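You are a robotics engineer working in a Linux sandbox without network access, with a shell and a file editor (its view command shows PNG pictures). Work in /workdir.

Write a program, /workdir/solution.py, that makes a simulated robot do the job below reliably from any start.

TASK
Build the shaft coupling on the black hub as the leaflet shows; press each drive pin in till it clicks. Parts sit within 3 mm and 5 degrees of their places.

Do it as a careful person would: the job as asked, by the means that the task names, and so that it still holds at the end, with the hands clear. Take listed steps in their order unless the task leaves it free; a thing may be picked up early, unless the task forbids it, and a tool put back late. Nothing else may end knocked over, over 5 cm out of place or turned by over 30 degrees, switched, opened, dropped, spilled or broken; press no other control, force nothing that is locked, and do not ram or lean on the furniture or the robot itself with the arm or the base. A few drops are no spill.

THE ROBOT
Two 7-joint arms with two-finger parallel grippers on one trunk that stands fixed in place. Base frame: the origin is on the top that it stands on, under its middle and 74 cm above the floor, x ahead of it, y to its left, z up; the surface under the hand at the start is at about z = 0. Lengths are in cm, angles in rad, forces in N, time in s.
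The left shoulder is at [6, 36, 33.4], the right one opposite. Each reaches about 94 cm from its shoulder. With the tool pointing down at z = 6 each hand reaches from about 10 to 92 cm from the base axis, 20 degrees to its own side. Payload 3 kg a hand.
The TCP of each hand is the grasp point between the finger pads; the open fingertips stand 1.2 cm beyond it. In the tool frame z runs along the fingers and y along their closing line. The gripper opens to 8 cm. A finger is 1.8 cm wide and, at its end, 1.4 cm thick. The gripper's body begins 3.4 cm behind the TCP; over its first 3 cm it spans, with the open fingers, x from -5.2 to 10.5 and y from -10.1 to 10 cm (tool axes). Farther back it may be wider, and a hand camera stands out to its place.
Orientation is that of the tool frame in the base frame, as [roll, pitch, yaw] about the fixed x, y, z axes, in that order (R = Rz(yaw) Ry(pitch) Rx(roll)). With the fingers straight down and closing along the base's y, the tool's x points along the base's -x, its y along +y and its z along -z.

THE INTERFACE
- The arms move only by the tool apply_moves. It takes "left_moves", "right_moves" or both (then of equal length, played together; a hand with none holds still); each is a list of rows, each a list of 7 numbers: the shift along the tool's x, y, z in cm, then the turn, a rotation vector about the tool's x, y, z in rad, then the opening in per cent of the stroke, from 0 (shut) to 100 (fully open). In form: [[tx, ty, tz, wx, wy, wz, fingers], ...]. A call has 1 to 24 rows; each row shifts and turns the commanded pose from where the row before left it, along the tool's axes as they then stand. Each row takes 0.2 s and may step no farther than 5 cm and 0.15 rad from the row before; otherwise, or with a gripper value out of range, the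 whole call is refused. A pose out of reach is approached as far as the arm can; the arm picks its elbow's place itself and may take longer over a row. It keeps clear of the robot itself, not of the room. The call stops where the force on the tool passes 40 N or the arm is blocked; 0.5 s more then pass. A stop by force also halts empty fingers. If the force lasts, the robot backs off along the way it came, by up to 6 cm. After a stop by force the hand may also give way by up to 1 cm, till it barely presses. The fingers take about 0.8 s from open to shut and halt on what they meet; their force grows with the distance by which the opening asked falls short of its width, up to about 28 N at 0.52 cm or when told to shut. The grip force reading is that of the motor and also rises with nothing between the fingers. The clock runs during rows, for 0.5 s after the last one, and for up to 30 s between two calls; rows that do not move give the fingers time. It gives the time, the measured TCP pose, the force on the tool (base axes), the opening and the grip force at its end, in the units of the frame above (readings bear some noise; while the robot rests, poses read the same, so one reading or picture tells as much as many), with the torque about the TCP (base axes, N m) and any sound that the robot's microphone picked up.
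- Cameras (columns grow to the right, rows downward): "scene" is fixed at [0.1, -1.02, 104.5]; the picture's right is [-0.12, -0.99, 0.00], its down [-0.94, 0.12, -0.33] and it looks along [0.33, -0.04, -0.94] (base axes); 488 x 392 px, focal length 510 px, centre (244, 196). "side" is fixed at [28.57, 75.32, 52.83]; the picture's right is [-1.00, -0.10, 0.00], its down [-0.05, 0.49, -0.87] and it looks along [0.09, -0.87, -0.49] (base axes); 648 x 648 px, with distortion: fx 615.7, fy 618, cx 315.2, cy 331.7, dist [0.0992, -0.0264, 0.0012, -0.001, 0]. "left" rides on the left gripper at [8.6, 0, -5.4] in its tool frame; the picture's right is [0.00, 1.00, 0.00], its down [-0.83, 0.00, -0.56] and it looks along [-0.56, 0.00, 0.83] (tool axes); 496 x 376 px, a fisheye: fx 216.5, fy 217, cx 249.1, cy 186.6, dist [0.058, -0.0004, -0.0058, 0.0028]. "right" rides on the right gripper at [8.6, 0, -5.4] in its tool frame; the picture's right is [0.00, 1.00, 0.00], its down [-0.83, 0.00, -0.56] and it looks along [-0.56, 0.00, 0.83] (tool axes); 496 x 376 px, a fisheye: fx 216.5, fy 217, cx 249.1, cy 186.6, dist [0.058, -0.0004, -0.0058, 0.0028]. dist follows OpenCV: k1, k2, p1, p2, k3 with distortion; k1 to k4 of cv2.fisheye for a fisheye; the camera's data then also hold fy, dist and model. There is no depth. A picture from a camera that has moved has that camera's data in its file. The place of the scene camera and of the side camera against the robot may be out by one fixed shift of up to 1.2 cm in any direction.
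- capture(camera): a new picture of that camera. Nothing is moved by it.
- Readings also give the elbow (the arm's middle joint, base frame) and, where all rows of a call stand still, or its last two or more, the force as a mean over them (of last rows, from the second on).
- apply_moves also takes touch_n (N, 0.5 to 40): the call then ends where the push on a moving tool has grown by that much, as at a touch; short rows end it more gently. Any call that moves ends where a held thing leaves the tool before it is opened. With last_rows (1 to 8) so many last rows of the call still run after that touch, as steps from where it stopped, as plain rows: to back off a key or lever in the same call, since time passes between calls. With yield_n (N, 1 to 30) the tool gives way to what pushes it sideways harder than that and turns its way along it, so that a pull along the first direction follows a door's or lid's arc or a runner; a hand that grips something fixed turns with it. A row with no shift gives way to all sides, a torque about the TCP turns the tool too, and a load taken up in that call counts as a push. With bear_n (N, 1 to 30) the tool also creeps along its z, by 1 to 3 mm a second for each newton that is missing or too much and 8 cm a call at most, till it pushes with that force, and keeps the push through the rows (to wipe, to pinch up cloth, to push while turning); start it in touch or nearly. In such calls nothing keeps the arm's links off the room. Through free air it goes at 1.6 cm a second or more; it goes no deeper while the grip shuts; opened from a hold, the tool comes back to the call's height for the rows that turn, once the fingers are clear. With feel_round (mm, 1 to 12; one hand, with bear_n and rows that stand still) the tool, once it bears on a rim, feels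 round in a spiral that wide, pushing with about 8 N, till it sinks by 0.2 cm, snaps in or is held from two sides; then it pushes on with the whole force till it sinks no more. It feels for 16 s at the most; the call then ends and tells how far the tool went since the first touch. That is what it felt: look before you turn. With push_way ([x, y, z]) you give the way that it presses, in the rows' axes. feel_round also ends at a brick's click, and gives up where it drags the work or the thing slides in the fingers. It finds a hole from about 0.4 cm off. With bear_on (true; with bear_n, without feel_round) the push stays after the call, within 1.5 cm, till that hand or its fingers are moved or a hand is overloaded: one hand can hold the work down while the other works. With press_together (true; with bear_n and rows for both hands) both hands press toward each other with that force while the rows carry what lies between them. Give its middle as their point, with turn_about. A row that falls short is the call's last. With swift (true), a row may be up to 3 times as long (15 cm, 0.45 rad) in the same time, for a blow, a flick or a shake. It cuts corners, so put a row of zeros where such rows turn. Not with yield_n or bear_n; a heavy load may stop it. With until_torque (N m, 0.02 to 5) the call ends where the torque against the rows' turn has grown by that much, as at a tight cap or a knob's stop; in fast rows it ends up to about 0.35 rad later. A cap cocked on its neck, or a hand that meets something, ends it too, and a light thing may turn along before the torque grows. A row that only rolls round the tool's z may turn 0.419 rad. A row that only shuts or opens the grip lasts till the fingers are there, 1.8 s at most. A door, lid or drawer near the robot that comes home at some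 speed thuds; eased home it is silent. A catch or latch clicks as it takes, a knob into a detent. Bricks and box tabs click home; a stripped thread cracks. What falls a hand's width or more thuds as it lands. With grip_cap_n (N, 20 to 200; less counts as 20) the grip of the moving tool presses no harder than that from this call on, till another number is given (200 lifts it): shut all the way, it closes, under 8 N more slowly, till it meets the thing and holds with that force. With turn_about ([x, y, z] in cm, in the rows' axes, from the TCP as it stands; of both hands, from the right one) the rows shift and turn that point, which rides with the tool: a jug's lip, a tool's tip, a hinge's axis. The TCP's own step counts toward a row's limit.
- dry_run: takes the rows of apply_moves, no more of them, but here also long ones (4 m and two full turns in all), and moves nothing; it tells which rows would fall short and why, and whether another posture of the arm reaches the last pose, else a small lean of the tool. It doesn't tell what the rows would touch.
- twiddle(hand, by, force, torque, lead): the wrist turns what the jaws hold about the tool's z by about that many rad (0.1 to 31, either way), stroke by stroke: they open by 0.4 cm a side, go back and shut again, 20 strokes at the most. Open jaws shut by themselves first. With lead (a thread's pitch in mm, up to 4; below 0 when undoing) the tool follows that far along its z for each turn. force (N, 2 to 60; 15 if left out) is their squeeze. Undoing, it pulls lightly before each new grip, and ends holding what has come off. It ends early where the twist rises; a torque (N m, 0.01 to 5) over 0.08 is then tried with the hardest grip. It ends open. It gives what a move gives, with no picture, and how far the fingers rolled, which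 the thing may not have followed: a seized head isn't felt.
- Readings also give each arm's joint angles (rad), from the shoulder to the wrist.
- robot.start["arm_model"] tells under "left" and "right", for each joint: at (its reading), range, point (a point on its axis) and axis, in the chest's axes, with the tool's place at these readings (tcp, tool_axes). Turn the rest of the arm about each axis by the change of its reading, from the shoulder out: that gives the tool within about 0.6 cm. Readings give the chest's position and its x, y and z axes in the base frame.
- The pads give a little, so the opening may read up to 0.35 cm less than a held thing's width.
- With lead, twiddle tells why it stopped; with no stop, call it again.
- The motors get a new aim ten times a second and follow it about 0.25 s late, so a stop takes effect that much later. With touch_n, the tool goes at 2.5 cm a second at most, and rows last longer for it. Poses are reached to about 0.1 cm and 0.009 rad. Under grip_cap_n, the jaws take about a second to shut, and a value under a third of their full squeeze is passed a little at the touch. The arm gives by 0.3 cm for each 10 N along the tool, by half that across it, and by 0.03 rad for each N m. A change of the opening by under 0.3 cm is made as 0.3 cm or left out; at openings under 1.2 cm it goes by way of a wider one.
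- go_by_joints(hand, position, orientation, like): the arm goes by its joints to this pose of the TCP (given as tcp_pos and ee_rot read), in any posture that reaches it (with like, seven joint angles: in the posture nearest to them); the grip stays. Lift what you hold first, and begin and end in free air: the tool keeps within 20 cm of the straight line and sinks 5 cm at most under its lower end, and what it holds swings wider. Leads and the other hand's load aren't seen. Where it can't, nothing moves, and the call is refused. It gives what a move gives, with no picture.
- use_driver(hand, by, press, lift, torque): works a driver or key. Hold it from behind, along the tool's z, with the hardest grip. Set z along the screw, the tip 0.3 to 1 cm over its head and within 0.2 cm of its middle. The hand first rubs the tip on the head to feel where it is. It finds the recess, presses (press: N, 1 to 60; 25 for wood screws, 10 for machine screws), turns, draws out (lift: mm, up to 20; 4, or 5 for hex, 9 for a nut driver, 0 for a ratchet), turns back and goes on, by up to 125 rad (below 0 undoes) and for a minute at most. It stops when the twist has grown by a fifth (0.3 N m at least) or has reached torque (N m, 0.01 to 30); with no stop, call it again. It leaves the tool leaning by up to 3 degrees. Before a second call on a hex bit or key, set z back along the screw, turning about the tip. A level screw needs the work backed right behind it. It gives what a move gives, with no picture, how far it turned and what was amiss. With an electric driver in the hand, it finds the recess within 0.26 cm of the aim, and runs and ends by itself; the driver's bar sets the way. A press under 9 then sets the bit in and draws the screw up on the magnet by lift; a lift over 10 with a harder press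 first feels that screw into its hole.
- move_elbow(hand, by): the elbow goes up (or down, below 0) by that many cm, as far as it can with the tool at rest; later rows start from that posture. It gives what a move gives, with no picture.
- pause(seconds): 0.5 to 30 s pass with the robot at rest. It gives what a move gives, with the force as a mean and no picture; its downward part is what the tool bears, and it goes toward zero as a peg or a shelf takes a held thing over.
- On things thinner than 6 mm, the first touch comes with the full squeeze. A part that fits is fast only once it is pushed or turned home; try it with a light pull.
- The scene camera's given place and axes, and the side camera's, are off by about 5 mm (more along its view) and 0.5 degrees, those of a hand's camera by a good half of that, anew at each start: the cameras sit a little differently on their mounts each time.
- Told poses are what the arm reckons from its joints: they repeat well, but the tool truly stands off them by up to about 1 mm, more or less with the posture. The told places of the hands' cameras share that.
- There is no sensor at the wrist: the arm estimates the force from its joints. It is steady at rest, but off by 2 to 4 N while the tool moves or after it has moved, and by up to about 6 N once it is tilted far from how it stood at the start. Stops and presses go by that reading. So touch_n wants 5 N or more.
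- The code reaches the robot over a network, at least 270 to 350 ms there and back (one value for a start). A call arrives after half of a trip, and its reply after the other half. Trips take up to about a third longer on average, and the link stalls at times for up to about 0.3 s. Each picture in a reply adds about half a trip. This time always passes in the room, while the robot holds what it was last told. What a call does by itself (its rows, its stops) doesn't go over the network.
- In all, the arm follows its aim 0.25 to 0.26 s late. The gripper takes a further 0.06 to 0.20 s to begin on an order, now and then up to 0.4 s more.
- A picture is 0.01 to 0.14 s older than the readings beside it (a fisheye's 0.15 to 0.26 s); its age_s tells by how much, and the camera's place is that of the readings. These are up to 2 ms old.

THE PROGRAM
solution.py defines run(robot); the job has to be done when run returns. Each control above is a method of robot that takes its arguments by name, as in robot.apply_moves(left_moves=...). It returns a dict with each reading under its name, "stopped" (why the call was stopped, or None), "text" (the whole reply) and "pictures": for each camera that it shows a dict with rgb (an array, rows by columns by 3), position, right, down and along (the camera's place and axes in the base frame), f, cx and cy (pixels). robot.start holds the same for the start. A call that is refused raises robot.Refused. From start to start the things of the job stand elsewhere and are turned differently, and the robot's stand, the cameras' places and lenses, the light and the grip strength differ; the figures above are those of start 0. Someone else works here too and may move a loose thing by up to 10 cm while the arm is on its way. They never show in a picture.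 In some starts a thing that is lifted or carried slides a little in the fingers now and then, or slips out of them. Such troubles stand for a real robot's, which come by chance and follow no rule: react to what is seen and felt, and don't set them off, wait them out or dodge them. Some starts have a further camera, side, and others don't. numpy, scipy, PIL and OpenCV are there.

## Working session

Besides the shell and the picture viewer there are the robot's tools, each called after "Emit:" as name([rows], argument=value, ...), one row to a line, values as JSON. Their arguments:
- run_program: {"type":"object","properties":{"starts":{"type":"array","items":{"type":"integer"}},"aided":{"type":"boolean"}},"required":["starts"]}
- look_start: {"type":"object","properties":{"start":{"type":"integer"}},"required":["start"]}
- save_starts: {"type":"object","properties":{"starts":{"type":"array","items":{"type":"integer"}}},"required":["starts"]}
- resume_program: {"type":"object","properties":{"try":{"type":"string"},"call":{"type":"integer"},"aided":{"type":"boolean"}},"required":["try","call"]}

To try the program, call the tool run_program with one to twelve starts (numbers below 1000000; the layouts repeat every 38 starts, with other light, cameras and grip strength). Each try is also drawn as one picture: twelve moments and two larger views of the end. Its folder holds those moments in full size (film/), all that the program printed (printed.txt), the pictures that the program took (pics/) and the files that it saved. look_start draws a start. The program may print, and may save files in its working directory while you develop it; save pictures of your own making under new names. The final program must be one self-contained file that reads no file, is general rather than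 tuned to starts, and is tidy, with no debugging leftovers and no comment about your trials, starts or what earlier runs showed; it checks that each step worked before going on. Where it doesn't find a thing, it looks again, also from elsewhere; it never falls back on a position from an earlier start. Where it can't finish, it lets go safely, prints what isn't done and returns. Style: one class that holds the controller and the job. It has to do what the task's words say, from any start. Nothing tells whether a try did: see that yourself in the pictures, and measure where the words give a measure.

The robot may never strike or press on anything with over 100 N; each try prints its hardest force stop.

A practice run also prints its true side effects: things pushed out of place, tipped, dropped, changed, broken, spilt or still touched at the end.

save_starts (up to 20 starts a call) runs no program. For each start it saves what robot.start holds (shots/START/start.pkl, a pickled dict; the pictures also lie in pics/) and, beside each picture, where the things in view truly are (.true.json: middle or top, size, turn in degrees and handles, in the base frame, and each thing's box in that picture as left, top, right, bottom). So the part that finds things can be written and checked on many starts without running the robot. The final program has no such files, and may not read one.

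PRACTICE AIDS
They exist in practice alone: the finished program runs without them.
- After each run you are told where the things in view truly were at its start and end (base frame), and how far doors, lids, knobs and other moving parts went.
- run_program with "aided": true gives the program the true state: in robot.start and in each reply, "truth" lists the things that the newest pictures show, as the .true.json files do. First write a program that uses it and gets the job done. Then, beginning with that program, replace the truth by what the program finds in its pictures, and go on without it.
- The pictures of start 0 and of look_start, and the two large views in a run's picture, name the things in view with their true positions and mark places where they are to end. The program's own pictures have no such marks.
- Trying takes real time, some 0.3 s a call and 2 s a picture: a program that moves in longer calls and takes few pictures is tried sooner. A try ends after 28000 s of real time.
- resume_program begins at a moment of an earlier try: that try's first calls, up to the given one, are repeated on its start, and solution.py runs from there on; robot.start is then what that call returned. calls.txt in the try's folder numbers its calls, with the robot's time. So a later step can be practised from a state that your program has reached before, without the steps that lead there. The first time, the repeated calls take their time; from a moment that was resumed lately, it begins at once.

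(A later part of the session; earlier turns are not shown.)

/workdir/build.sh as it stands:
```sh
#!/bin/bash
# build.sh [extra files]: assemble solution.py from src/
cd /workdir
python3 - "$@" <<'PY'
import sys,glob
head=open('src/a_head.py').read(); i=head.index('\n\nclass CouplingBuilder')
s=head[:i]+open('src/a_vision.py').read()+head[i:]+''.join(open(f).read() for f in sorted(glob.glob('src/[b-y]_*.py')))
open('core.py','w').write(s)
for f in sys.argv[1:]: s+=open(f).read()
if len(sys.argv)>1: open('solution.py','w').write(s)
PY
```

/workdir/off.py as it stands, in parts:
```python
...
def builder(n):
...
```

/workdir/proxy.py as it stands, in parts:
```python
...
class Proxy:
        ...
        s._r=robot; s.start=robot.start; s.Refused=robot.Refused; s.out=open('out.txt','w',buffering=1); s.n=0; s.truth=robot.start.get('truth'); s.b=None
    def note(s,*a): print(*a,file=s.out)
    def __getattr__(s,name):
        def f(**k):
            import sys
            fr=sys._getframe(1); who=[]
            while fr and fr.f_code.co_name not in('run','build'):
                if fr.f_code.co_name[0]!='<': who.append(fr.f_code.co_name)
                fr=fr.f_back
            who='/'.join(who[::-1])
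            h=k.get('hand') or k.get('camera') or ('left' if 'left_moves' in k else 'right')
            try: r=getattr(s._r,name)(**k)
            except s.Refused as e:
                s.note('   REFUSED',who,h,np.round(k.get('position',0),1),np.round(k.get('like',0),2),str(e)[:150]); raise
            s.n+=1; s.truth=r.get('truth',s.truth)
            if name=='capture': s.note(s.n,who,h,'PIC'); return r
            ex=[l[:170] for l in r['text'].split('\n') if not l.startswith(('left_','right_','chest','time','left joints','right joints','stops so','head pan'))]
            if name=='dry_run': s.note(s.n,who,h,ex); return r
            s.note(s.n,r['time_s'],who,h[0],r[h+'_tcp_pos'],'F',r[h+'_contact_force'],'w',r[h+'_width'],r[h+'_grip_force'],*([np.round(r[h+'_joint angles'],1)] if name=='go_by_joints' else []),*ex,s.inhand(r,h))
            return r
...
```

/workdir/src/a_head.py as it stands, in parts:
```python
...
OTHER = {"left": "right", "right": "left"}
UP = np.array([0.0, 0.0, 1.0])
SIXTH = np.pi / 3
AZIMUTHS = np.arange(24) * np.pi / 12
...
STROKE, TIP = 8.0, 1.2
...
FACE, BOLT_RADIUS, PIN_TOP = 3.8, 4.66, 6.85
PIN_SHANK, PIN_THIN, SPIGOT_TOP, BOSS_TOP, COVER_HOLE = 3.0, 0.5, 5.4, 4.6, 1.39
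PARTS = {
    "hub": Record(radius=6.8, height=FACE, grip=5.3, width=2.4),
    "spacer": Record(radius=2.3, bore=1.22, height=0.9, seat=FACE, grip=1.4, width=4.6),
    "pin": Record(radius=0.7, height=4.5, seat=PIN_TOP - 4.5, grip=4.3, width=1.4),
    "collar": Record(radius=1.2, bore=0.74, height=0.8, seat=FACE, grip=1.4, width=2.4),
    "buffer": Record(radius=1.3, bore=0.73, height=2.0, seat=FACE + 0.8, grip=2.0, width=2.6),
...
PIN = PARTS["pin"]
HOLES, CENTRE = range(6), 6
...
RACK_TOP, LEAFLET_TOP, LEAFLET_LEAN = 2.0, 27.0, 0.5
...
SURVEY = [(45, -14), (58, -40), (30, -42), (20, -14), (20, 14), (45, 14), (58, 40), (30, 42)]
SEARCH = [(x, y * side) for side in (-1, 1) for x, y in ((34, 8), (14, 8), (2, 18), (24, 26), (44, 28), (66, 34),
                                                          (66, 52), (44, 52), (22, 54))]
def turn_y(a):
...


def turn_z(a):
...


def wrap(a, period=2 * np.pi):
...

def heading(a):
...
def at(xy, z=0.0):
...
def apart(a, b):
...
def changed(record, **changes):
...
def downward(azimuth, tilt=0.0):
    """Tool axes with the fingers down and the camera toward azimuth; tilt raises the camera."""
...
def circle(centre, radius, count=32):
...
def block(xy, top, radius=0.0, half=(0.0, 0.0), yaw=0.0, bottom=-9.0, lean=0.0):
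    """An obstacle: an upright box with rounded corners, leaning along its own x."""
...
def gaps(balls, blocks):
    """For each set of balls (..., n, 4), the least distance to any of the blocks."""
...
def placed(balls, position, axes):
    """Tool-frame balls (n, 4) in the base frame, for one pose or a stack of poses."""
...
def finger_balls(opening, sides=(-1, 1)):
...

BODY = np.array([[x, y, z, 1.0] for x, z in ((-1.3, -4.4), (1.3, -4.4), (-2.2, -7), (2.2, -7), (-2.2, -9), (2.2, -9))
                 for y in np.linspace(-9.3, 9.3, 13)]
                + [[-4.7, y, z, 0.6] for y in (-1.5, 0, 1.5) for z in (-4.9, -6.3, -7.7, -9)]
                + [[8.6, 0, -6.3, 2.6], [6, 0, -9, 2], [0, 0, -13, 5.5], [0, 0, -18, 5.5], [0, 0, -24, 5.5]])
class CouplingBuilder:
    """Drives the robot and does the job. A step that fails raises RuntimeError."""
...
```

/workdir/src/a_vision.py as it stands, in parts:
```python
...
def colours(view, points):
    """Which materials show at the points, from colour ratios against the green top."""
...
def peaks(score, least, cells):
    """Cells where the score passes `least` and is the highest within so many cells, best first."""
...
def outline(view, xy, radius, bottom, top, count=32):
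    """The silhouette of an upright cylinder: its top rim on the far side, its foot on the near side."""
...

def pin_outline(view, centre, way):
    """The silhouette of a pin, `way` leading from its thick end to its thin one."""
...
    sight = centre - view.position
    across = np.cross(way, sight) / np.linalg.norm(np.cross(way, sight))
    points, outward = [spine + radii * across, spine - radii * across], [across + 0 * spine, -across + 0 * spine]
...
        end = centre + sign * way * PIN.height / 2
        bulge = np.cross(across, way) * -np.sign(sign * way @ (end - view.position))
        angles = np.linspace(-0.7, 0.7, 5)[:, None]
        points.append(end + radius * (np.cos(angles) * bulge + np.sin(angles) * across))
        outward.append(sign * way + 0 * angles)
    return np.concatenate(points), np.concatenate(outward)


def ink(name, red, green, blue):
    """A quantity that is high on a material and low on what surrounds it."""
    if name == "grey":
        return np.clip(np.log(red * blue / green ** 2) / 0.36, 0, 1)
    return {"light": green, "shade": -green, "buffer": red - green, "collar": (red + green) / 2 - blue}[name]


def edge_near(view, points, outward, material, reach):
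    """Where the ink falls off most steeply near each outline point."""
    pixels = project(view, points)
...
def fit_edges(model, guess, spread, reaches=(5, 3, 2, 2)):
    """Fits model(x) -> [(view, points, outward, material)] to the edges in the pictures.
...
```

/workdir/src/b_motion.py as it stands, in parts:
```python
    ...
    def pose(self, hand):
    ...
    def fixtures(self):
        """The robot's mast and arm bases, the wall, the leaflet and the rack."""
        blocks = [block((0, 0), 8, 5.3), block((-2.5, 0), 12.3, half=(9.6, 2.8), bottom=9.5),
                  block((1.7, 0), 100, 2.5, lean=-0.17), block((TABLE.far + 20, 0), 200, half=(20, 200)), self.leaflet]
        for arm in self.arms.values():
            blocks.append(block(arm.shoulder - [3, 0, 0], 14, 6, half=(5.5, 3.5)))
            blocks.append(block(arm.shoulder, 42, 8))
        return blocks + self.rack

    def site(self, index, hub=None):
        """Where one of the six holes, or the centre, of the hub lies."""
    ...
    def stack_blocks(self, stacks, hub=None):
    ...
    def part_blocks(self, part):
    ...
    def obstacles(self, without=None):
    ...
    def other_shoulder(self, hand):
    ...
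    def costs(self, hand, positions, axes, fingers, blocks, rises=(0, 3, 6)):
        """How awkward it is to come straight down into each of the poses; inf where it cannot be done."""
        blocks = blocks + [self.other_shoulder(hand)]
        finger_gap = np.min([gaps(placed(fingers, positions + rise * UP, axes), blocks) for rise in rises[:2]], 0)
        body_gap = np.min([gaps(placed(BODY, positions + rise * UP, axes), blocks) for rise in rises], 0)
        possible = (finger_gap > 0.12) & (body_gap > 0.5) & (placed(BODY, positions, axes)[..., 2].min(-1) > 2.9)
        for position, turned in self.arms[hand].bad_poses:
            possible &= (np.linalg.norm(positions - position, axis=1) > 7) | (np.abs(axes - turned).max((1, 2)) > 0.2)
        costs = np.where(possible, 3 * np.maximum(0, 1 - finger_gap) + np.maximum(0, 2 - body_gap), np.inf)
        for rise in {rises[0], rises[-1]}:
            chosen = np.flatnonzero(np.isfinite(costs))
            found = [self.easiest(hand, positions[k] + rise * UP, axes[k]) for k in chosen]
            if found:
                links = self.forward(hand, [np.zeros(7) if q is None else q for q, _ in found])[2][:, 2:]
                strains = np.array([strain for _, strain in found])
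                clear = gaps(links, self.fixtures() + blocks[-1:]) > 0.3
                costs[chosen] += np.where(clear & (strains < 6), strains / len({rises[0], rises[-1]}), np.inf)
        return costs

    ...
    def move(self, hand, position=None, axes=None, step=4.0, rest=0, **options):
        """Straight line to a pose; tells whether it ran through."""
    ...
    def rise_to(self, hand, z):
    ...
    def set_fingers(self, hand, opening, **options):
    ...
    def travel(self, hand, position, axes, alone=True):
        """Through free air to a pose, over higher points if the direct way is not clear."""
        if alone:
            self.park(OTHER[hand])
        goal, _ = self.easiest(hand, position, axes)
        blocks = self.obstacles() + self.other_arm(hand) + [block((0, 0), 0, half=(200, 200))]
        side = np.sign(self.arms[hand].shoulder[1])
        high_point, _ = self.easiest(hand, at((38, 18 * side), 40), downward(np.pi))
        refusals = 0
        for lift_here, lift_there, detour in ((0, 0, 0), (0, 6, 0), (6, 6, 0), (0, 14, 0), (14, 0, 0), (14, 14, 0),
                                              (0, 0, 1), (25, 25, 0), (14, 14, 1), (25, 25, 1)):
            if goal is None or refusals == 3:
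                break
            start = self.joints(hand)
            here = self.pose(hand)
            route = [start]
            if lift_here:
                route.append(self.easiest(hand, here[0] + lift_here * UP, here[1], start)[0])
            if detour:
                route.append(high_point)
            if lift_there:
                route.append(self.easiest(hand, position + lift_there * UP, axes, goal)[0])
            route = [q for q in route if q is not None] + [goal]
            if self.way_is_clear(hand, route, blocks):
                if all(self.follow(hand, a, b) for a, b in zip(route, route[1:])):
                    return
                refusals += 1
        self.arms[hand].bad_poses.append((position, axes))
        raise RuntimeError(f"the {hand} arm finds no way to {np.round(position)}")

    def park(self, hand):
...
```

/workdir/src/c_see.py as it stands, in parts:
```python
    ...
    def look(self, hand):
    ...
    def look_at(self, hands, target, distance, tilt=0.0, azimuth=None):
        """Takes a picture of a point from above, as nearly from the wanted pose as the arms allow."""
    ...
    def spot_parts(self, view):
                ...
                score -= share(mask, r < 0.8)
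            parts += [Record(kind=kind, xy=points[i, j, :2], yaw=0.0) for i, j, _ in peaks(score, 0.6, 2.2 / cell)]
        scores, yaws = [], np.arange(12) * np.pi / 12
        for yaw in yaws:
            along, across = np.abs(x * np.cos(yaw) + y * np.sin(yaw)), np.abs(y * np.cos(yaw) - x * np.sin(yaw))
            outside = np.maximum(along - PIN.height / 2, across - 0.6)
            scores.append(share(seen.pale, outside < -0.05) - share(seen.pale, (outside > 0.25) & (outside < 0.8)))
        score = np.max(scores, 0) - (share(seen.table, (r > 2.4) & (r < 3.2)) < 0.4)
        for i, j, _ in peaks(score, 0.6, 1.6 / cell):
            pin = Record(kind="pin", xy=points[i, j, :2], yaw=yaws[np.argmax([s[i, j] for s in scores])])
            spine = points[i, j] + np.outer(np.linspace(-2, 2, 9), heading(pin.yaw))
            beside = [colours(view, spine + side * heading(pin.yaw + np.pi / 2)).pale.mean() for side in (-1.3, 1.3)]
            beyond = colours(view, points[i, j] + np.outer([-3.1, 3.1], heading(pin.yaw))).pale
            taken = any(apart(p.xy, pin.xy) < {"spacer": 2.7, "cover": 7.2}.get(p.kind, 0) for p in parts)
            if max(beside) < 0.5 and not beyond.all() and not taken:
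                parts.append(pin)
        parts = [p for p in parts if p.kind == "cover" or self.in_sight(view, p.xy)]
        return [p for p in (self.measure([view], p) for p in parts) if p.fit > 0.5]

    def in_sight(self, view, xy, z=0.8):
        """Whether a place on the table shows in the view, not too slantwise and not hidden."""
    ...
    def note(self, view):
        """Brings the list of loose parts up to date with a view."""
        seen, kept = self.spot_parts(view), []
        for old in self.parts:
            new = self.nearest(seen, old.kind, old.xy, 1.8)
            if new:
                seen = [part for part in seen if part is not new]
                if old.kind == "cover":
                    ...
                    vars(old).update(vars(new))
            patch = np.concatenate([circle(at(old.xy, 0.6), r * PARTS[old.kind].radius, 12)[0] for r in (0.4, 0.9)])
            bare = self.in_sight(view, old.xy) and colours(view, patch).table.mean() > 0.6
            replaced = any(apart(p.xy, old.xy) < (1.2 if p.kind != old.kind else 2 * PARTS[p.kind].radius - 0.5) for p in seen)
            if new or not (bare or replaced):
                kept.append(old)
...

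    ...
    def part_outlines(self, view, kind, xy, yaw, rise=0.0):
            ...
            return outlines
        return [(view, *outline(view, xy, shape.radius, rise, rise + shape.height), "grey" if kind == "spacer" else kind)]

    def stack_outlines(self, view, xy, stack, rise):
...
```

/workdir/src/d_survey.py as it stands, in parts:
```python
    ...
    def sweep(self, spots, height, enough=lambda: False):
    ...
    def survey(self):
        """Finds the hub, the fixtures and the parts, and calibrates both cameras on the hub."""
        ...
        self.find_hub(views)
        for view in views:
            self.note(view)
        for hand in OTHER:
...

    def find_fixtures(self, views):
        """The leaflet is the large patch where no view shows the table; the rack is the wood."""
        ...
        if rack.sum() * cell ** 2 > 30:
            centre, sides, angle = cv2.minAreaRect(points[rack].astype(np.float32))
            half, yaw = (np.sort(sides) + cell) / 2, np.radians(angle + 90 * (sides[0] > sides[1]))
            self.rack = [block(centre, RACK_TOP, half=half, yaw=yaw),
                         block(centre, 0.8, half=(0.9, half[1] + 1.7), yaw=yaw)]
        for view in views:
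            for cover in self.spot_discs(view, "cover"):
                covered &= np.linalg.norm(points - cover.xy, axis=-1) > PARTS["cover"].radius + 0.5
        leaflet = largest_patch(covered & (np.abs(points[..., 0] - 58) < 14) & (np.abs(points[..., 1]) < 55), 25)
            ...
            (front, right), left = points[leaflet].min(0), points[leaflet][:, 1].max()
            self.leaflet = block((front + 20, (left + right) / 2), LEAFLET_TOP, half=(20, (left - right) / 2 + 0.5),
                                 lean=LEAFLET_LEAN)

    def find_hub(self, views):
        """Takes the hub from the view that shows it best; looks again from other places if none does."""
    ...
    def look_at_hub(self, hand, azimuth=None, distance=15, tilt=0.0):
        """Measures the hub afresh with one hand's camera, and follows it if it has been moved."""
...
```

View /workdir/v/a.png

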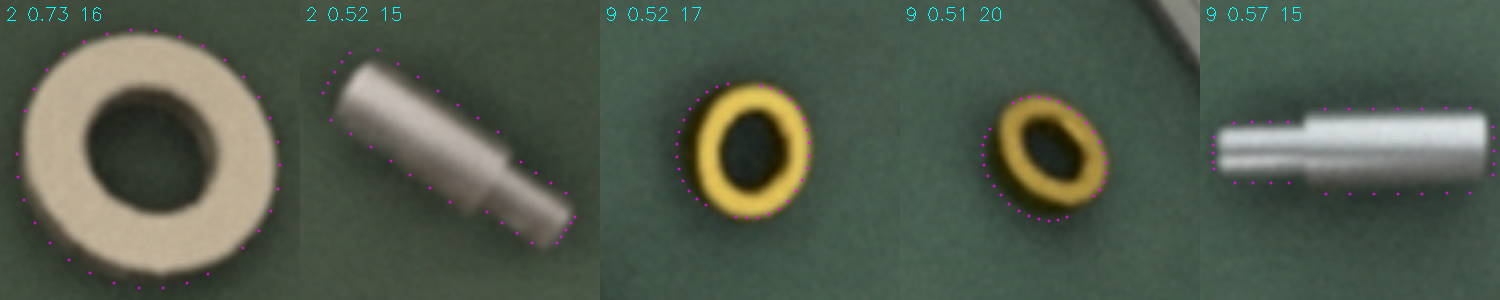

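```bash
cd /workdir; python3 - <<'EOF'
s=open('/workdir/src/a_vision.py').read()
i=s.index("def pin_outline"); j=s.index("def ink(")
s=s[:i]+'''def pin_outline(view, centre, way):
    """The bright part of a lying pin, `way` leading from its thick end to its thin one."""
    stations = np.r_[np.linspace(0.3, PIN_SHANK - 0.3, 7), np.linspace(PIN_SHANK + 0.3, PIN.height - 0.3, 4)]
    spine = centre + np.outer(stations - PIN.height / 2, way)
    radii = np.where(stations < PIN_SHANK, PIN.radius, PIN_THIN)[:, None] * 0.88
    sight = centre - view.position
    across = np.cross(way, sight) / np.linalg.norm(np.cross(way, sight))
    points, outward = [spine + radii * across, spine - radii * across], [across + 0 * spine, -across + 0 * spine]
    angles = np.linspace(-0.7, 0.7, 5)[:, None]
    for sign, radius in ((-1, PIN.radius - 0.1), (1, PIN_THIN - 0.1)):
        end = centre + sign * way * (PIN.height / 2 - 0.05)
        points.append(end + radius * (np.cos(angles) * UP + np.sin(angles) * np.cross(UP, way)))
        outward.append(sign * way + 0 * angles)
    return np.concatenate(points), np.concatenate(outward)


def box_outline(view, xy, yaw, half, top):
    """The silhouette of a box that stands on the table."""
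    steps = np.array([-0.8, -0.6, -0.4, 0.4, 0.6, 0.8])
    local = np.array([(s, side, 0) for side in (-1, 1) for s in steps] + [(side, s, 0) for side in (-1, 1) for s in steps])
    points, outward = at(xy) + (local * at(half)) @ turn_z(yaw).T, np.trunc(local) @ turn_z(yaw).T
    points[:, 2] = np.where(((points - view.position) * outward).sum(1) > 0, top, 0)
    return points, outward


'''+s[j:]
s=s.replace('''    return {"light": green,''','''    if name == "wood":
        return np.clip(np.log(red / green) / 0.45, 0, 1)
    return {"light": green,''')
open('/workdir/src/a_vision.py','w').write(s)

s=open('/workdir/src/c_see.py').read()
s=s.replace('''        return [(view, *outline(view, xy, shape.radius, rise, rise + shape.height), "grey" if kind == "spacer" else kind)]
''','''        if kind == "buffer":
            return [(view, *outline(view, xy, shape.radius, rise, rise + shape.height), "buffer")]
        top, material = at(xy, rise + shape.height), "light" if kind == "spacer" else kind
        bore, outward = circle(top, shape.bore + 0.03, 16)
        return [(view, *circle(top, shape.radius - 0.03), material), (view, bore, -outward, material)]
''')
s=s.replace("peaks(score, 0.6, 1.6 / cell)","peaks(score, 0.6, 1.5 / cell)")
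s=s.replace('''apart(p.xy, pin.xy) < {"spacer": 2.7, "cover": 7.2}.get(p.kind, 0) for p in parts)''','''gaps(np.r_[pin.xy, 0.5, 0][None], self.part_blocks(p)) < 0.4 for p in parts)''')
s=s.replace('''            patch = np.concatenate([circle(at(old.xy, 0.6), r * PARTS[old.kind].radius, 12)[0] for r in (0.4, 0.9)])
            bare = self.in_sight(view, old.xy) and colours(view, patch).table.mean() > 0.6
''','''            patch = np.concatenate([circle(at(old.xy, 0.6), r * PARTS[old.kind].radius, 12)[0] for r in (0.5, 0.9)])
            bare = self.in_sight(view, old.xy) and colours(view, patch).table.mean() > 0.85
''')
open('/workdir/src/c_see.py','w').write(s)

s=open('/workdir/src/d_survey.py').read()
i=s.index("            centre, sides, angle"); j=s.index("        for view in views:\n            for cover")
s=s[:i]+'''            centre, sides, angle = cv2.minAreaRect(points[rack].astype(np.float32))
            near = [view for view in views if apart(view.position, centre) < 35]
            x, _ = fit_edges(lambda x: [(v, *box_outline(v, x[:2], x[2], x[3:], RACK_TOP), "wood") for v in near or views],
                             [*centre, np.radians(angle + 90 * (sides[0] > sides[1])), *(np.sort(sides) / 2 - 0.3)],
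                             [0.5, 0.5, 0.1, 0.5, 0.5], (8, 5, 3, 2))
            self.rack = [block(x[:2], RACK_TOP, half=x[3:], yaw=x[2]), block(x[:2], 0.8, half=(0.9, x[4] + 1.9), yaw=x[2])]
'''+s[j:]
s=s.replace("(front + 20, (left + right) / 2)","(front + 19.5, (left + right) / 2)")
open('/workdir/src/d_survey.py','w').write(s)
EOF
cat > src/e_plan.py <<'EOF'

    # ------------------------------------------------------------------ planning

    @staticmethod
    def grasp_pose(part, grasp):
        """Where the tool holds a lying part. A grasp's turn and offset count from the part's own axes."""
        return at(part.xy) + turn_z(part.yaw) @ grasp.offset, downward(part.yaw + grasp.turn, grasp.tilt)

    def grasp_costs(self, hand, part, grasps, blocks=None):
        """The costs of grasps that share one opening."""
        positions, axes = map(np.array, zip(*(self.grasp_pose(part, grasp) for grasp in grasps)))
        return self.costs(hand, positions, axes, finger_balls(grasps[0].opening), blocks or self.obstacles(part))

    def best_grasp(self, hand, part, tilts=(0.0,), any_way=False, blocks=None):
        """The best grasp by a hand, or None. Unless any way will do, a pin is taken so that it can be handed over."""
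        shape = PARTS[part.kind]
        if part.kind != "pin":
            families = [(shape.width, AZIMUTHS, [(0, 0)], shape.grip)]
        elif not any_way:
            families = [(shape.width, [0.0], [(0.4, 0)], 1.35)]
        else:
            families = [(shape.width, [0.0, np.pi], [(-0.6, 0), (0.5, 0), (-1.6, 0), (-2.3, 0)], 1.35),
                        (shape.height, [-np.pi / 2, np.pi / 2], [(0, 0), (0, -0.55), (0, 0.55)], 1.35)]
        best = None
        for (width, turns, offsets, height), play in product(families, (1.5, 0.7)):
            grasps = [Record(hand=hand, turn=turn, tilt=tilt, width=width, opening=width + play,
                             offset=at(offset, max(height, 0.15 + TIP * np.cos(tilt) + 0.7 * abs(np.sin(tilt)))))
                      for turn, tilt, offset in product(turns, tilts, offsets)]
            for grasp, cost in zip(grasps, self.grasp_costs(hand, part, grasps, blocks)):
                grasp.cost = cost + 4 * abs(grasp.tilt) + 1.5 * (play < 1) + 0.5 * np.hypot(*grasp.offset[:2])
                if grasp.cost < (best.cost if best else np.inf):
                    best = grasp
        return best

    def best_seat(self, hand, kind, index, azimuths=AZIMUTHS, hub=None):
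        """The cost and the azimuth of the best way for a hand to put a part in its place on the hub."""
        shape, hub = PARTS[kind], hub or self.hub
        before = STEPS[:STEPS.index((kind, index))]
        stacks = [[k for k, i in before if i == site != index] for site in range(CENTRE + 1)]
        azimuths = hub.yaw + azimuths
        positions = np.tile(at(self.site(index, hub), shape.seat + shape.grip), (len(azimuths), 1))
        blocks = self.fixtures() + self.stack_blocks(stacks, hub) + self.part_blocks(hub)[1:] * (index != CENTRE)
        costs = self.costs(hand, positions, downward(azimuths), finger_balls(shape.width + 0.6), blocks)
        if index != CENTRE:
            costs += 0.3 * np.cos(azimuths - hub.yaw - index * SIXTH) + 0.3
        return costs.min(), azimuths[costs.argmin()]

    def direct_grasp(self, part, seat_costs):
        """The best grasp from which the part can go straight to its place, or None."""
        options = []
        for hand in OTHER:
            seat_cost = seat_costs[OTHER[hand] if part.kind == "pin" else hand]
            grasp = self.best_grasp(hand, part) if np.isfinite(seat_cost) else None
            if grasp:
                options.append((grasp.cost + seat_cost + 0.7 * self.arms[hand].parked, hand, grasp))
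        return min(options)[2] if options else None

    def any_grasp(self, part):
        grasps = [self.best_grasp(hand, part, (0.0, 0.25, -0.25, 0.5, -0.5), any_way=True) for hand in OTHER]
        return min(filter(None, grasps), key=lambda grasp: grasp.cost, default=None)

    def free_spots(self, part, keep_out=()):
        """Places where a part could lie with room around it, the best first."""
        spots = np.array(list(product(np.arange(16, 60, 2.0), np.arange(-40, 41, 2.0))))
        balls = np.c_[spots, np.full(len(spots), 0.5), np.full(len(spots), max(PARTS[part.kind].radius, 1.8))][:, None]
        wide = [block(self.hub.xy, 5, 11), *keep_out, self.leaflet + np.array([-5] + [0] * 8)]
        room = gaps(balls, self.obstacles(part) + wide)
        merit = np.minimum(room, 4.5) - 0.08 * np.hypot(spots[:, 0] - 38, spots[:, 1])
        return [spots[k] for k in np.argsort(-merit) if room[k] > 1.5]

    def hub_place(self):
        """The nearest place for the hub at which the hands can reach all of it."""
        def workable(xy):
            hub = changed(self.hub, xy=xy)
            return all(any(self.best_seat(hand, kind, index, hub=hub)[0] < 8 for hand in OTHER)
                       for kind, index in STEPS if kind in ("collar", "cover"))

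        if workable(self.hub.xy):
            return self.hub.xy
        for distance, way in product(np.arange(3, 16, 1.5), (0, -0.6, 0.6, -1.2, 1.2)):
            xy = self.hub.xy + distance * heading(way)[:2]
            if gaps(np.r_[xy, 1, PARTS["hub"].radius][None], self.fixtures()) > 1.5 and workable(xy):
                return xy
        return self.hub.xy
EOF
cat > src/f_handle.py <<'EOF'

    # ------------------------------------------------------------------ handling

    def lower(self, hand, position, slow_for, force=10.0, step=0.18):
        """Down to a position under force guard, slowly at the end; tells whether it got there untouched."""
        fast_to = position + slow_for * UP
        if self.arms[hand].aim[0][2] > fast_to[2] and not self.move(hand, fast_to, step=0.5, touch_n=10.0):
            return False
        return self.move(hand, position, step=step, touch_n=force)

    def close_on(self, hand, kind, width):
        """Grips a part, a rubber buffer only so hard that it stays round."""
        if kind == "buffer":
            self.set_fingers(hand, width + 0.15, rest=1)
        held = self.set_fingers(hand, width - 0.5 if kind == "buffer" else 0, rest=1)
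        if abs(held - width + 0.15) > 0.3 or self.reading[hand + "_grip_force"] < 3:
            self.release(hand, width + 1.0)
            raise RuntimeError(f"the {hand} hand has not got hold of the {kind}")

    def release(self, hand, opening):
        self.arms[hand].load = None
        self.set_fingers(hand, opening, rest=2)

    def pick(self, part, grasp):
        """Checks from two places that a part lies still, grips it and lifts it."""
        hand, shape = grasp.hand, PARTS[part.kind]
        before = changed(part)
        first = self.look_at([hand], at(part.xy, 0.8), 13 + 2 * shape.radius, azimuth=part.yaw + grasp.turn)
        self.note(first)
        if not any(part is known for known in self.parts) or not np.isfinite(self.grasp_costs(hand, part, [grasp])[0]):
            return False
        position, axes = self.grasp_pose(part, grasp)
        if abs(wrap(part.yaw - before.yaw)) > 1:
            return False
        self.travel(hand, position + 6 * UP, axes)
        second = self.look(hand)
        again = self.measure([second], part)
        if again.fit < 0.3 or apart(again.xy, part.xy) > 0.4:
            self.note(second)
            return False
        vars(part).update(vars(self.measure([first, second], part)))
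        position, axes = self.grasp_pose(part, grasp)
        position += np.clip(part.rise, -0.05, 0.15) * UP
        self.arms[hand].opening = grasp.opening
        self.move(hand, position + 3.2 * UP, axes, step=1.0, rest=1)
        if not self.lower(hand, position, 0.8, step=0.25) and self.pose(hand)[0][2] > position[2] + 0.3:
            raise RuntimeError(f"the fingers met something beside the {part.kind}")
        self.close_on(hand, part.kind, grasp.width)
        position, axes = self.pose(hand)
        base, turned = at(part.xy, part.rise), turn_z(part.yaw)
        if part.kind == "pin":
            base, turned = base + turned @ [PIN.height / 2, 0, PIN.radius], turned @ turn_y(-np.pi / 2)
        base = axes.T @ (base - position)
        base[1] = np.sign(base[1]) * PIN.height / 2 if grasp.width == PIN.height and part.kind == "pin" else 0
        self.arms[hand].load = Record(kind=part.kind, base=base, axes=axes.T @ turned, width=grasp.width, grasp=grasp)
        self.parts = [known for known in self.parts if known is not part]
        self.rise_to(hand, position[2] + 7)
        return True

    def put_down(self, hand, wanted=lambda part: True, keep_out=()):
        """Lays what a hand holds on a free spot, if possible one that is as wanted."""
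        load = self.arms[hand].load
        grasp = changed(load.grasp, opening=load.width + 1.0)
        for attempt in range(3):
            part = Record(kind=load.kind, range=99.0)
            choice = None
            for xy in self.free_spots(part, keep_out)[:60:3]:
                turns = AZIMUTHS[::2]
                laid = [changed(part, xy=xy, yaw=yaw) for yaw in turns]
                positions, axes = map(np.array, zip(*(self.grasp_pose(p, grasp) for p in laid)))
                costs = self.costs(hand, positions, axes, finger_balls(grasp.opening), self.obstacles())
                options = [laid[k] for k in np.argsort(costs) if np.isfinite(costs[k])]
                good = next((p for p in options if wanted(p)), None)
                choice = good or choice or next(iter(options), None)
                if good:
                    break
            if choice is None:
                break
            self.note(self.look_at([hand], at(choice.xy), 16, azimuth=choice.yaw + grasp.turn))
            if np.isfinite(self.grasp_costs(hand, choice, [grasp])[0]) and gaps(
                    np.r_[choice.xy, 0.5, PARTS[load.kind].radius][None], self.obstacles()) > 1.0:
                position, axes = self.grasp_pose(choice, grasp)
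                self.travel(hand, position + 6 * UP, axes)
                self.lower(hand, position - 0.05 * UP, 1.2, force=7.0)
                self.release(hand, grasp.opening)
                self.rise_to(hand, position[2] + 7)
                self.parts.append(choice)
                return
        raise RuntimeError(f"there is no free spot for the {load.kind}")

    def hand_over(self, giver):
        """The other hand takes the pin by its thick end, so that it points along the fingers."""
        taker = OTHER[giver]
        side = np.sign(self.arms[giver].shoulder[1])
        position, axes = at((42, -15 * side), 18), downward(side * (np.pi / 2 + 0.1), -0.35)
        load = self.arms[giver].load
        taking = axes @ np.array([[0, 0, 1], [0, -1, 0], [1, 0, 0]])
        thick_end = position + axes @ (load.base - [PIN.height, 0, 0])
        grip = thick_end + (PIN.height - PIN.grip) * taking[:, 2]
        self.travel(giver, position, axes)
        self.travel(taker, grip - 9 * taking[:, 2], taking, alone=False)
        try:
            self.arms[taker].opening = PIN.width + 1.5
            self.move(taker, grip - 3 * taking[:, 2], step=2.0, rest=1)
            if not self.move(taker, grip, step=0.4, touch_n=10.0):
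                raise RuntimeError("the taking hand bumped against the pin")
            self.close_on(taker, "pin", PIN.width)
            self.release(giver, PIN.width + 1.5)
            self.arms[taker].load = Record(kind="pin", base=PIN.grip * UP, axes=downward(0.0), width=PIN.width, grasp=None)
        finally:
            leaving = giver if self.arms[taker].load else taker
            self.move(leaving, self.arms[leaving].aim[0] - 9 * self.arms[leaving].aim[1][:, 2], step=2.5)
        return taker

    def seat(self, hand, index):
        """Puts what a hand holds in its place on the hub and makes sure by touch that it is home."""
        load = self.arms[hand].load
        shape = PARTS[load.kind]
        turns = np.arange(6) * SIXTH + load.grasp.turn if load.kind == "cover" else AZIMUTHS
        cost, azimuth = self.best_seat(hand, load.kind, index, turns)
        if not np.isfinite(cost):
            raise RuntimeError(f"the {hand} hand cannot reach the {load.kind}'s place")
        turn = azimuth - self.hub.yaw
        view = self.look_at_hub(hand, azimuth)
        axes = downward(self.hub.yaw + turn)
        home = at(self.site(index), shape.seat + self.hub.rise) - axes @ load.base
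        entry = {"spacer": SPIGOT_TOP, "pin": FACE, "cover": PIN_TOP}.get(load.kind, PIN_TOP) - shape.seat
        self.travel(hand, home + (PIN_TOP + 1.5 - shape.seat) * UP, axes)
        self.clicked = False
        self.lower(hand, home - (0.5 if load.kind == "pin" else 0.15) * UP, entry + 0.9, force=18.0 if load.kind == "pin" else 8.0)
        short = self.pose(hand)[0][2] - home[2]
        self.robot.note("SHORT", load.kind, index, round(short, 2), self.clicked, np.round(self.pose(hand)[0] - home, 2))
        if short > 0.5:
            self.move(hand, rest=4, bear_n=18.0 if load.kind == "pin" else 10.0, feel_round=4.0)
            short = self.pose(hand)[0][2] - home[2]
        if short > 0.5 or load.kind == "pin" and not self.clicked:
            self.rise_to(hand, home[2] + PIN_TOP + 1.5 - shape.seat)
            raise RuntimeError(f"the {load.kind} does not go home")
        self.release(hand, shape.width + 0.6)
        self.rise_to(hand, PIN_TOP + 3.5)
        self.stacks[index].append(load.kind)
        self.look_at_hub(hand, azimuth)
EOF
cat > src/g_job.py <<'EOF'

    # ------------------------------------------------------------------ the job

    def loose(self, kind):
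        """The loose parts of a kind, those near the hub first; searches the table if none is known."""
        def known():
            return sorted((part for part in self.parts if part.kind == kind), key=lambda part: apart(part.xy, self.hub.xy))

        for spots, height in ((SURVEY, 40), (SEARCH, 32)):
            if not known():
                self.sweep(spots, height, known)
        if not known():
            raise RuntimeError(f"no {kind} is to be seen")
        return known()

    def fit(self, kind, index):
        """One try at fitting a part. A part that lies badly is only laid somewhere better."""
        seat_costs = {hand: self.best_seat(hand, kind, index)[0] for hand in OTHER}
        parts = self.loose(kind)
        for part in parts:
            grasp = self.direct_grasp(part, seat_costs)
            if grasp:
                if self.pick(part, grasp):
                    self.seat(self.hand_over(grasp.hand) if kind == "pin" else grasp.hand, index)
                return
        for part in parts:
            grasp = self.any_grasp(part)
            if grasp:
                if self.pick(part, grasp):
                    self.put_down(grasp.hand, lambda laid: self.direct_grasp(laid, seat_costs))
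                return
        raise RuntimeError(f"no hand can get at a {kind}")

    def recover(self):
        for hand, arm in self.arms.items():
            self.rise_to(hand, 11)
            if arm.load:
                self.put_down(hand)

    def build(self):
        self.survey()
        for kind, index in STEPS:
            for _ in range(8):
                try:
                    self.fit(kind, index)
                except RuntimeError as trouble:
                    print(trouble)
                    self.robot.note("TROUBLE", trouble)
                    self.recover()
                if kind in self.stacks[index]:
                    break
            else:
                raise RuntimeError(f"the {kind} could not be fitted")
        for hand in OTHER:
            self.park(hand)
EOF
cat > exp.py <<'EOF'

def run(robot):
    robot=Proxy(robot); b=CouplingBuilder(robot); robot.watch(b)
    try: b.build()
    except Exception: robot.note(traceback.format_exc()); print(traceback.format_exc()[-400:])
    robot.save()
EOF
python3 - <<'EOF'
s=open('/workdir/proxy.py').read()
s=s.replace("    def note(s,*a)","""    def watch(s,b):
        import copy
        s.b=b; s.L=[]; old=b.view_of; oldm=b.measure
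        def view_of(hand,pic):
            p=dict(pic); p['png']=cv2.imencode('.png',p.pop('rgb'))[1]
            s.L.append(dict(n=s.n,who=s.who,hand=hand,pic=p,pose=b.pose(hand),opening=b.reading[hand+'_width'],truth=s.truth,state=copy.deepcopy({k:getattr(b,k) for k in('arms','parts','hub','stacks','rack','leaflet')})))
            return old(hand,pic)
        def measure(views,part):
            import sys
            r=oldm(views,part); f=sys._getframe(1); f=f.f_back if f.f_code.co_name[0]=='<' else f
            if f.f_code.co_name not in('spot_parts','find_hub'): s.note('     m',part.kind,len(views),r.xy.round(2),round(r.yaw,3),'rise',round(r.rise,2),'fit',round(r.fit,2),s.off(r))
            return r
        b.view_of=view_of; b.measure=measure
    def off(s,r):
        if not s.truth: return ''
        t=min(s.truth,key=lambda t:apart(t['centre'],r.xy))
        return ('err',(r.xy-t['centre'][:2]).round(2).tolist()) if apart(t['centre'],r.xy)<1.5 else ''
    def save(s): pickle.dump(s.L,open('log.pkl','wb'))
    def note(s,*a)""")
s=s.replace("who='/'.join(who[::-1])","who=s.who='/'.join(who[::-1])")
open('/workdir/proxy.py','w').write(s)
EOF
cat >> off.py <<'EOF'
def load(run):
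    L=pickle.load(open(glob.glob(f'runs/{run}/log.pkl')[0],'rb')); b=builder(int(run.split('start')[1]))
    for l in L: l['pic']['rgb']=cv2.imdecode(l['pic']['png'],1)
    return b,L
def restore(b,l):
    import copy
    for k,x in copy.deepcopy(l['state']).items(): setattr(b,k,x)
    return view(b,l)
EOF
./build.sh proxy.py exp.py; cat > t.py <<'EOF'
from off import *
for n in (10,2,3,9):
    b=builder(n); L=pickle.load(open(f'runs/010_start{n}/log.pkl','rb'))
    V=[view(b,l) for l in L if l['tag']!='hub']; t0=time.time()
    b.find_fixtures(V); b.find_hub(V); t1=time.time()
    for v in V: b.note(v)
    print(n,len(V),collections.Counter(p.kind for p in b.parts),b.hub.xy,round(b.hub.fit,2),np.round(b.rack[0],2),t1-t0,time.time()-t1)
    t0=time.time(); print('hub place',b.hub_place(),time.time()-t0)
    t0=time.time(); print([(k[0],i,[round(float(b.best_seat(h,k,i)[0]),1) for h in OTHER]) for k,i in STEPS],time.time()-t0)
    t0=time.time(); print([(p.kind[0],[g and round(float(g.cost),1) for g in [b.best_grasp(h,p) for h in OTHER]]) for p in b.parts],time.time()-t0)
    t0=time.time(); print([(p.xy,b.any_grasp(p)) for p in b.parts if not any(b.best_grasp(h,p) for h in OTHER)],time.time()-t0)
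EOF
python3 t.py
```

```text
10 7 Counter({'buffer': 6, 'collar': 6, 'pin': 6, 'cover': 1, 'spacer': 1}) [33.366 -0.327] 0.79 [35.36 23.05  3.15  4.17  6.52  0.   -9.    2.    0.  ] 1.3483257293701172 8.296777725219727
hub place [33.366 -0.327] 0.1703944206237793
[('s', 6, [0.0, 0.1]), ('p', 0, [0.0, 0.0]), ('p', 1, [0.0, 0.0]), ('p', 2, [0.6, 0.0]), ('p', 3, [0.3, 0.1]), ('p', 4, [0.1, 0.3]), ('p', 5, [0.0, 0.8]), ('c', 0, [0.9, 1.0]), ('c', 1, [1.8, 1.7]), ('c', 2, [2.5, 1.7]), ('c', 3, [2.0, 1.8]), ('c', 4, [1.8, 2.0]), ('c', 5, [1.7, 2.5]), ('b', 0, [0.5, 0.6]), ('b', 1, [1.8, 1.5]), ('b', 2, [1.7, 1.5]), ('b', 3, [1.7, 1.5]), ('b', 4, [1.5, 2.2]), ('b', 5, [1.9, 2.1]), ('c', 6, [1.5, 1.5])] 0.9539332389831543
[('c', [0.0, 0.0]), ('s', [0.8, 0.2]), ('b', [0.1, 0.5]), ('b', [None, None]), ('b', [0.0, 4.0]), ('b', [0.0, 3.7]), ('c', [0.1, 0.5]), ('c', [0.5, 0.5]), ('c', [0.0, 0.0]), ('b', [0.8, 0.0]), ('b', [0.0, 0.0]), ('p', [0.3, 0.2]), ('p', [None, None]), ('p', [0.3, 0.7]), ('p', [1.7, 1.7]), ('p', [1.4, 1.4]), ('p', [1.8, 1.2]), ('c', [None, None]), ('c', [0.7, None]), ('c', [0.0, None])] 1.6076109409332275
[(array([ 11.813, -20.704]), namespace(hand='left', turn=np.float64(1.3089969389957472), tilt=-0.25, width=2.6, opening=4.1, offset=array([0., 0., 2.]), cost=np.float64(2.468605947561531))), (array([52.743,  0.076]), namespace(hand='right', turn=1.5707963267948966, tilt=-0.25, width=4.5, opening=6.0, offset=array([0.   , 0.55 , 1.486]), cost=np.float64(1.3445068048546482))), (array([14.51 , 24.413]), namespace(hand='right', turn=np.float64(5.235987755982989), tilt=-0.5, width=2.4, opening=3.9, offset=array([0.   , 0.   , 1.539]), cost=np.float64(2.7475952596776656)))] 1.406628131866455
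2 8 Counter({'collar': 6, 'buffer': 6, 'pin': 6, 'cover': 1, 'spacer': 1}) [31.384 -9.142] 0.63 [34.83 12.9   3.15  4.17  6.55  0.   -9.    2.    0.  ] 1.4689383506774902 8.948219537734985
hub place [31.384 -9.142] 0.1416614055633545
[('s', 6, [0.0, 0.6]), ('p', 0, [0.0, 0.2]), ('p', 1, [0.1, 0.4]), ('p', 2, [0.0, 0.6]), ('p', 3, [0.0, 1.1]), ('p', 4, [0.0, 1.3]), ('p', 5, [0.0, 0.5]), ('c', 0, [0.9, 1.1]), ('c', 1, [2.3, 2.0]), ('c', 2, [1.7, 2.3]), ('c', 3, [1.7, 2.9]), ('c', 4, [1.7, 3.2]), ('c', 5, [1.7, 3.2]), ('b', 0, [0.5, 0.8]), ('b', 1, [1.5, 2.1]), ('b', 2, [1.5, 2.1]), ('b', 3, [1.5, 2.9]), ('b', 4, [1.5, 2.4]), ('b', 5, [1.9, 2.4]), ('c', 6, [1.4, 2.0])] 1.0787403583526611
[('c', [None, 0.6]), ('c', [None, None]), ('b', [0.0, 2.1]), ('b', [None, None]), ('b', [0.0, 2.5]), ('p', [1.6, 1.6]), ('s', [0.0, 0.0]), ('c', [0.0, 0.5]), ('c', [0.6, 0.9]), ('b', [0.6, 0.6]), ('b', [0.9, 0.0]), ('b', [None, None]), ('p', [1.7, 1.7]), ('p', [0.8, 0.8]), ('p', [2.3, 3.3]), ('p', [None, None]), ('p', [4.3, 0.2]), ('c', [3.0, 0.0]), ('c', [3.6, 0.0]), ('c', [4.0, 0.0])] 1.360497236251831
[(array([12.452, -4.192]), namespace(hand='left', turn=np.float64(5.235987755982989), tilt=-0.25, width=2.4, opening=3.9, offset=array([0.   , 0.   , 1.486]), cost=np.float64(1.2567765872586127))), (array([ 10.959, -18.281]), namespace(hand='left', turn=np.float64(1.5707963267948966), tilt=-0.25, width=2.6, opening=4.1, offset=array([0., 0., 2.]), cost=np.float64(1.0109218942952818))), (array([ 24.327, -36.714]), namespace(hand='left', turn=np.float64(0.7853981633974483), tilt=-0.5, width=2.6, opening=4.1, offset=array([0., 0., 2.]), cost=np.float64(2.172186510895027))), (array([40.426, 11.935]), None)] 1.800461769104004
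3 9 Counter({'buffer': 6, 'collar': 6, 'pin': 6, 'cover': 1, 'spacer': 1}) [15.157  1.851] 0.78 [35.43 23.07  3.15  4.24  6.5   0.   -9.    2.    0.  ] 1.0815844535827637 9.022495746612549
hub place [18.157  1.851] 0.1427912712097168
[('s', 6, [0.7, 0.4]), ('p', 0, [0.7, 0.3]), ('p', 1, [2.5, 0.1]), ('p', 2, [4.1, 2.2]), ('p', 3, [inf, inf]), ('p', 4, [2.1, 2.4]), ('p', 5, [0.5, 1.2]), ('c', 0, [1.8, 1.3]), ('c', 1, [4.1, 1.8]), ('c', 2, [inf, inf]), ('c', 3, [inf, inf]), ('c', 4, [inf, inf]), ('c', 5, [2.1, 3.0]), ('b', 0, [1.6, 1.2]), ('b', 1, [3.9, 2.1]), ('b', 2, [5.4, 3.5]), ('b', 3, [inf, inf]), ('b', 4, [2.8, 3.0]), ('b', 5, [2.5, 2.5]), ('c', 6, [2.2, 1.9])] 0.7589676380157471
[('c', [None, None]), ('b', [0.0, 0.2]), ('b', [0.0, 0.1]), ('b', [0.0, 3.9]), ('b', [0.0, 0.2]), ('s', [0.0, 0.0]), ('c', [0.5, 0.0]), ('c', [2.1, 0.0]), ('c', [0.2, 0.2]), ('c', [4.3, 0.1]), ('c', [0.1, 0.0]), ('b', [3.7, 0.0]), ('b', [0.0, 0.0]), ('p', [0.6, 0.2]), ('p', [0.2, 0.2]), ('p', [None, None]), ('c', [3.8, 0.0]), ('p', [0.3, None]), ('p', [2.5, None]), ('p', [None, None])] 1.4864647388458252
[(array([ 28.948, -37.332]), namespace(hand='left', turn=np.float64(0.7853981633974483), tilt=-0.25, width=4.5, opening=6.0, offset=array([0. , 0. , 3.6]), cost=np.float64(1.0307008193823013))), (array([51.319,  3.076]), namespace(hand='left', turn=3.141592653589793, tilt=0.0, width=1.4, opening=2.9, offset=array([-0.6 ,  0.  ,  1.35]), cost=np.float64(0.491803791642458))), (array([18.234, 29.949]), None)] 1.456794261932373
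9 9 Counter({'collar': 6, 'buffer': 6, 'pin': 6, 'cover': 1, 'spacer': 1}) [16.69  19.533] 0.64 [34.96 23.25  0.    4.2   6.5   0.   -9.    2.    0.  ] 1.0523736476898193 7.835586786270142
hub place [21.642 16.145] 0.8741157054901123
[('s', 6, [inf, 1.4]), ('p', 0, [inf, 0.6]), ('p', 1, [inf, inf]), ('p', 2, [inf, inf]), ('p', 3, [inf, inf]), ('p', 4, [inf, 0.6]), ('p', 5, [inf, 0.2]), ('c', 0, [inf, 1.3]), ('c', 1, [inf, inf]), ('c', 2, [inf, inf]), ('c', 3, [inf, inf]), ('c', 4, [inf, 3.1]), ('c', 5, [inf, 2.3]), ('b', 0, [inf, 1.2]), ('b', 1, [inf, inf]), ('b', 2, [inf, inf]), ('b', 3, [inf, inf]), ('b', 4, [inf, 1.8]), ('b', 5, [inf, 2.6]), ('c', 6, [inf, 2.8])] 0.49536943435668945
[('c', [0.0, 0.3]), ('c', [0.2, 0.4]), ('c', [0.1, 0.2]), ('b', [1.4, None]), ('b', [None, None]), ('b', [0.0, 3.8]), ('b', [0.0, 3.9]), ('b', [0.0, 0.2]), ('p', [None, None]), ('s', [0.0, 0.0]), ('c', [0.0, 0.0]), ('c', [0.0, 0.0]), ('c', [0.0, 0.0]), ('b', [0.0, 0.0]), ('p', [0.2, 0.2]), ('p', [0.5, 1.0]), ('p', [0.5, 2.2]), ('p', [0.6, 0.2]), ('c', [0.0, None]), ('p', [0.4, None])] 1.3665590286254883
[(array([  9.903, -17.936]), namespace(hand='left', turn=np.float64(0.7853981633974483), tilt=-0.25, width=2.6, opening=4.1, offset=array([0., 0., 2.]), cost=np.float64(1.1272231409820024))), (array([15.316, -3.948]), namespace(hand='left', turn=-1.5707963267948966, tilt=0.0, width=4.5, opening=6.0, offset=array([0.  , 0.  , 1.35]), cost=np.float64(0.1998574864015179)))] 1.09279203414917
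```

```bash
cd /workdir; python3 - <<'EOF'
s=open('/workdir/src/b_motion.py').read()
s=s.replace("block(arm.shoulder - [3, 0, 0], 14, 6, half=(5.5, 3.5))","block(arm.shoulder - [6, 0, 0], 14, 9, half=(4.8, 0))")
s=s.replace('''        blocks = blocks + [self.other_shoulder(hand)]
''','''        blocks = blocks + [self.other_shoulder(hand)]
''')
s=s.replace('''for rise in rises], 0)
        possible = (finger_gap > 0.12) & (body_gap > 0.5) & (placed(BODY, positions, axes)[..., 2].min(-1) > 2.9)''','''for rise in rises], 0)
        body_gap = np.minimum(body_gap, gaps(placed(BODY, positions, axes), [TOP]))
        possible = (finger_gap > 0.12) & (body_gap > 0.5)''')
s=s.replace("[block((0, 0), 0, half=(200, 200))]","[TOP]")
open('/workdir/src/b_motion.py','w').write(s)
s=open('/workdir/src/a_head.py').read()
s=s.replace("\n\nBODY = np","\n\nTOP = block((0, 0), 0, half=(200, 200), bottom=-99)\nBODY = np")
open('/workdir/src/a_head.py','w').write(s)
s=open('/workdir/src/e_plan.py').read()
s=s.replace("(0.0, 0.25, -0.25, 0.5, -0.5)","(0.0, 0.25, -0.25, 0.5, -0.45, 0.75, 0.95)")
open('/workdir/src/e_plan.py','w').write(s)
EOF
./build.sh proxy.py exp.py
```

```text
(no output)
```

Emit:
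run_program(starts=[0], aided=true)

```text
start 0: the program ran to its end; ended at 378 s after 189 calls; force stops 0; side effects: pc pin1 is still touched; picture: runs/012_start0/film.png
truly, at the start (base frame, cm): driving hub middle [27.9, -8.6, 2.7], turned 179.0 degrees; brass collar middle [58.8, 23.9, 0.4], turned -175.0 degrees; rubber buffer middle [33.0, -21.9, 1.0], turned 19.0 degrees; brass collar middle [18.8, 7.5, 0.4], turned -16.0 degrees; rubber buffer middle [49.8, -15.9, 1.0], turned -127.0 degrees; brass collar middle [44.7, -28.4, 0.4], turned 44.0 degrees; rubber buffer middle [28.2, -20.0, 1.0], turned -169.0 degrees; brass collar middle [44.2, 10.5, 0.4], turned -134.0 degrees; rubber buffer middle [13.5, -20.5, 1.0], turned -105.0 degrees; brass collar middle [42.5, 28.2, 0.4], turned 177.0 degrees; rubber buffer middle [23.1, -28.8, 1.0], turned 177.0 degrees; brass collar middle [17.1, 16.1, 0.4], turned 65.0 degrees; rubber buffer middle [37.7, -18.9, 1.0], turned 92.0 degrees; nylon spacer middle [51.7, -5.0, 0.5], turned 2.0 degrees; driven hub middle [38.9, -42.5, 2.3], turned -101.0 degrees; drive pin middle [41.8, -2.5, 0.7], turned -170.0 degrees
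truly, at the end (base frame, cm): driving hub middle [27.9, -8.6, 2.7], turned 178.0 degrees; brass collar middle [58.8, 23.9, 0.4], turned -175.0 degrees; rubber buffer middle [33.0, -21.9, 1.0], turned 19.0 degrees; brass collar middle [18.8, 7.5, 0.4], turned -16.0 degrees; rubber buffer middle [49.8, -15.9, 1.0], turned -127.0 degrees; brass collar middle [44.7, -28.4, 0.4], turned 44.0 degrees; rubber buffer middle [28.2, -20.0, 1.0], turned -169.0 degrees; brass collar middle [44.2, 10.5, 0.4], turned -134.0 degrees; rubber buffer middle [13.5, -20.5, 1.0], turned -105.0 degrees; brass collar middle [42.5, 28.2, 0.4], turned 177.0 degrees; rubber buffer middle [23.1, -28.8, 1.0], turned 177.0 degrees; brass collar middle [17.1, 16.1, 0.4], turned 65.0 degrees; rubber buffer middle [37.7, -18.9, 1.0], turned 92.0 degrees; nylon spacer middle [27.9, -8.5, 4.3], turned 0.0 degrees; driven hub middle [38.9, -42.5, 2.3], turned -101.0 degrees; drive pin middle [32.6, -8.7, 4.6], turned -1.0 degrees
the right arm finds no way to [27. 31.  9.]
the right arm finds no way to [22. 24.  9.]
the right arm finds no way to [29. 31.  9.]
the right arm finds no way to [22. 22.  9.]
the right arm finds no way to [30. 30.  9.]
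the pin does not go home
r()
    ~~~~~~~~~~~~^^
  File "solution.py", line 1076, in recover
    self.put_down(hand)
    ~~~~~~~~~~~~~^^^^^^
  File "solution.py", line 959, in put_down
    grasp = changed(load.grasp, opening=load.width + 1.0)
  File "solution.py", line 73, in changed
    return Record(**{**vars(record), **changes})
                       ~~~~^^^^^^^^
TypeError: vars() argument must have __dict__ attribute
```

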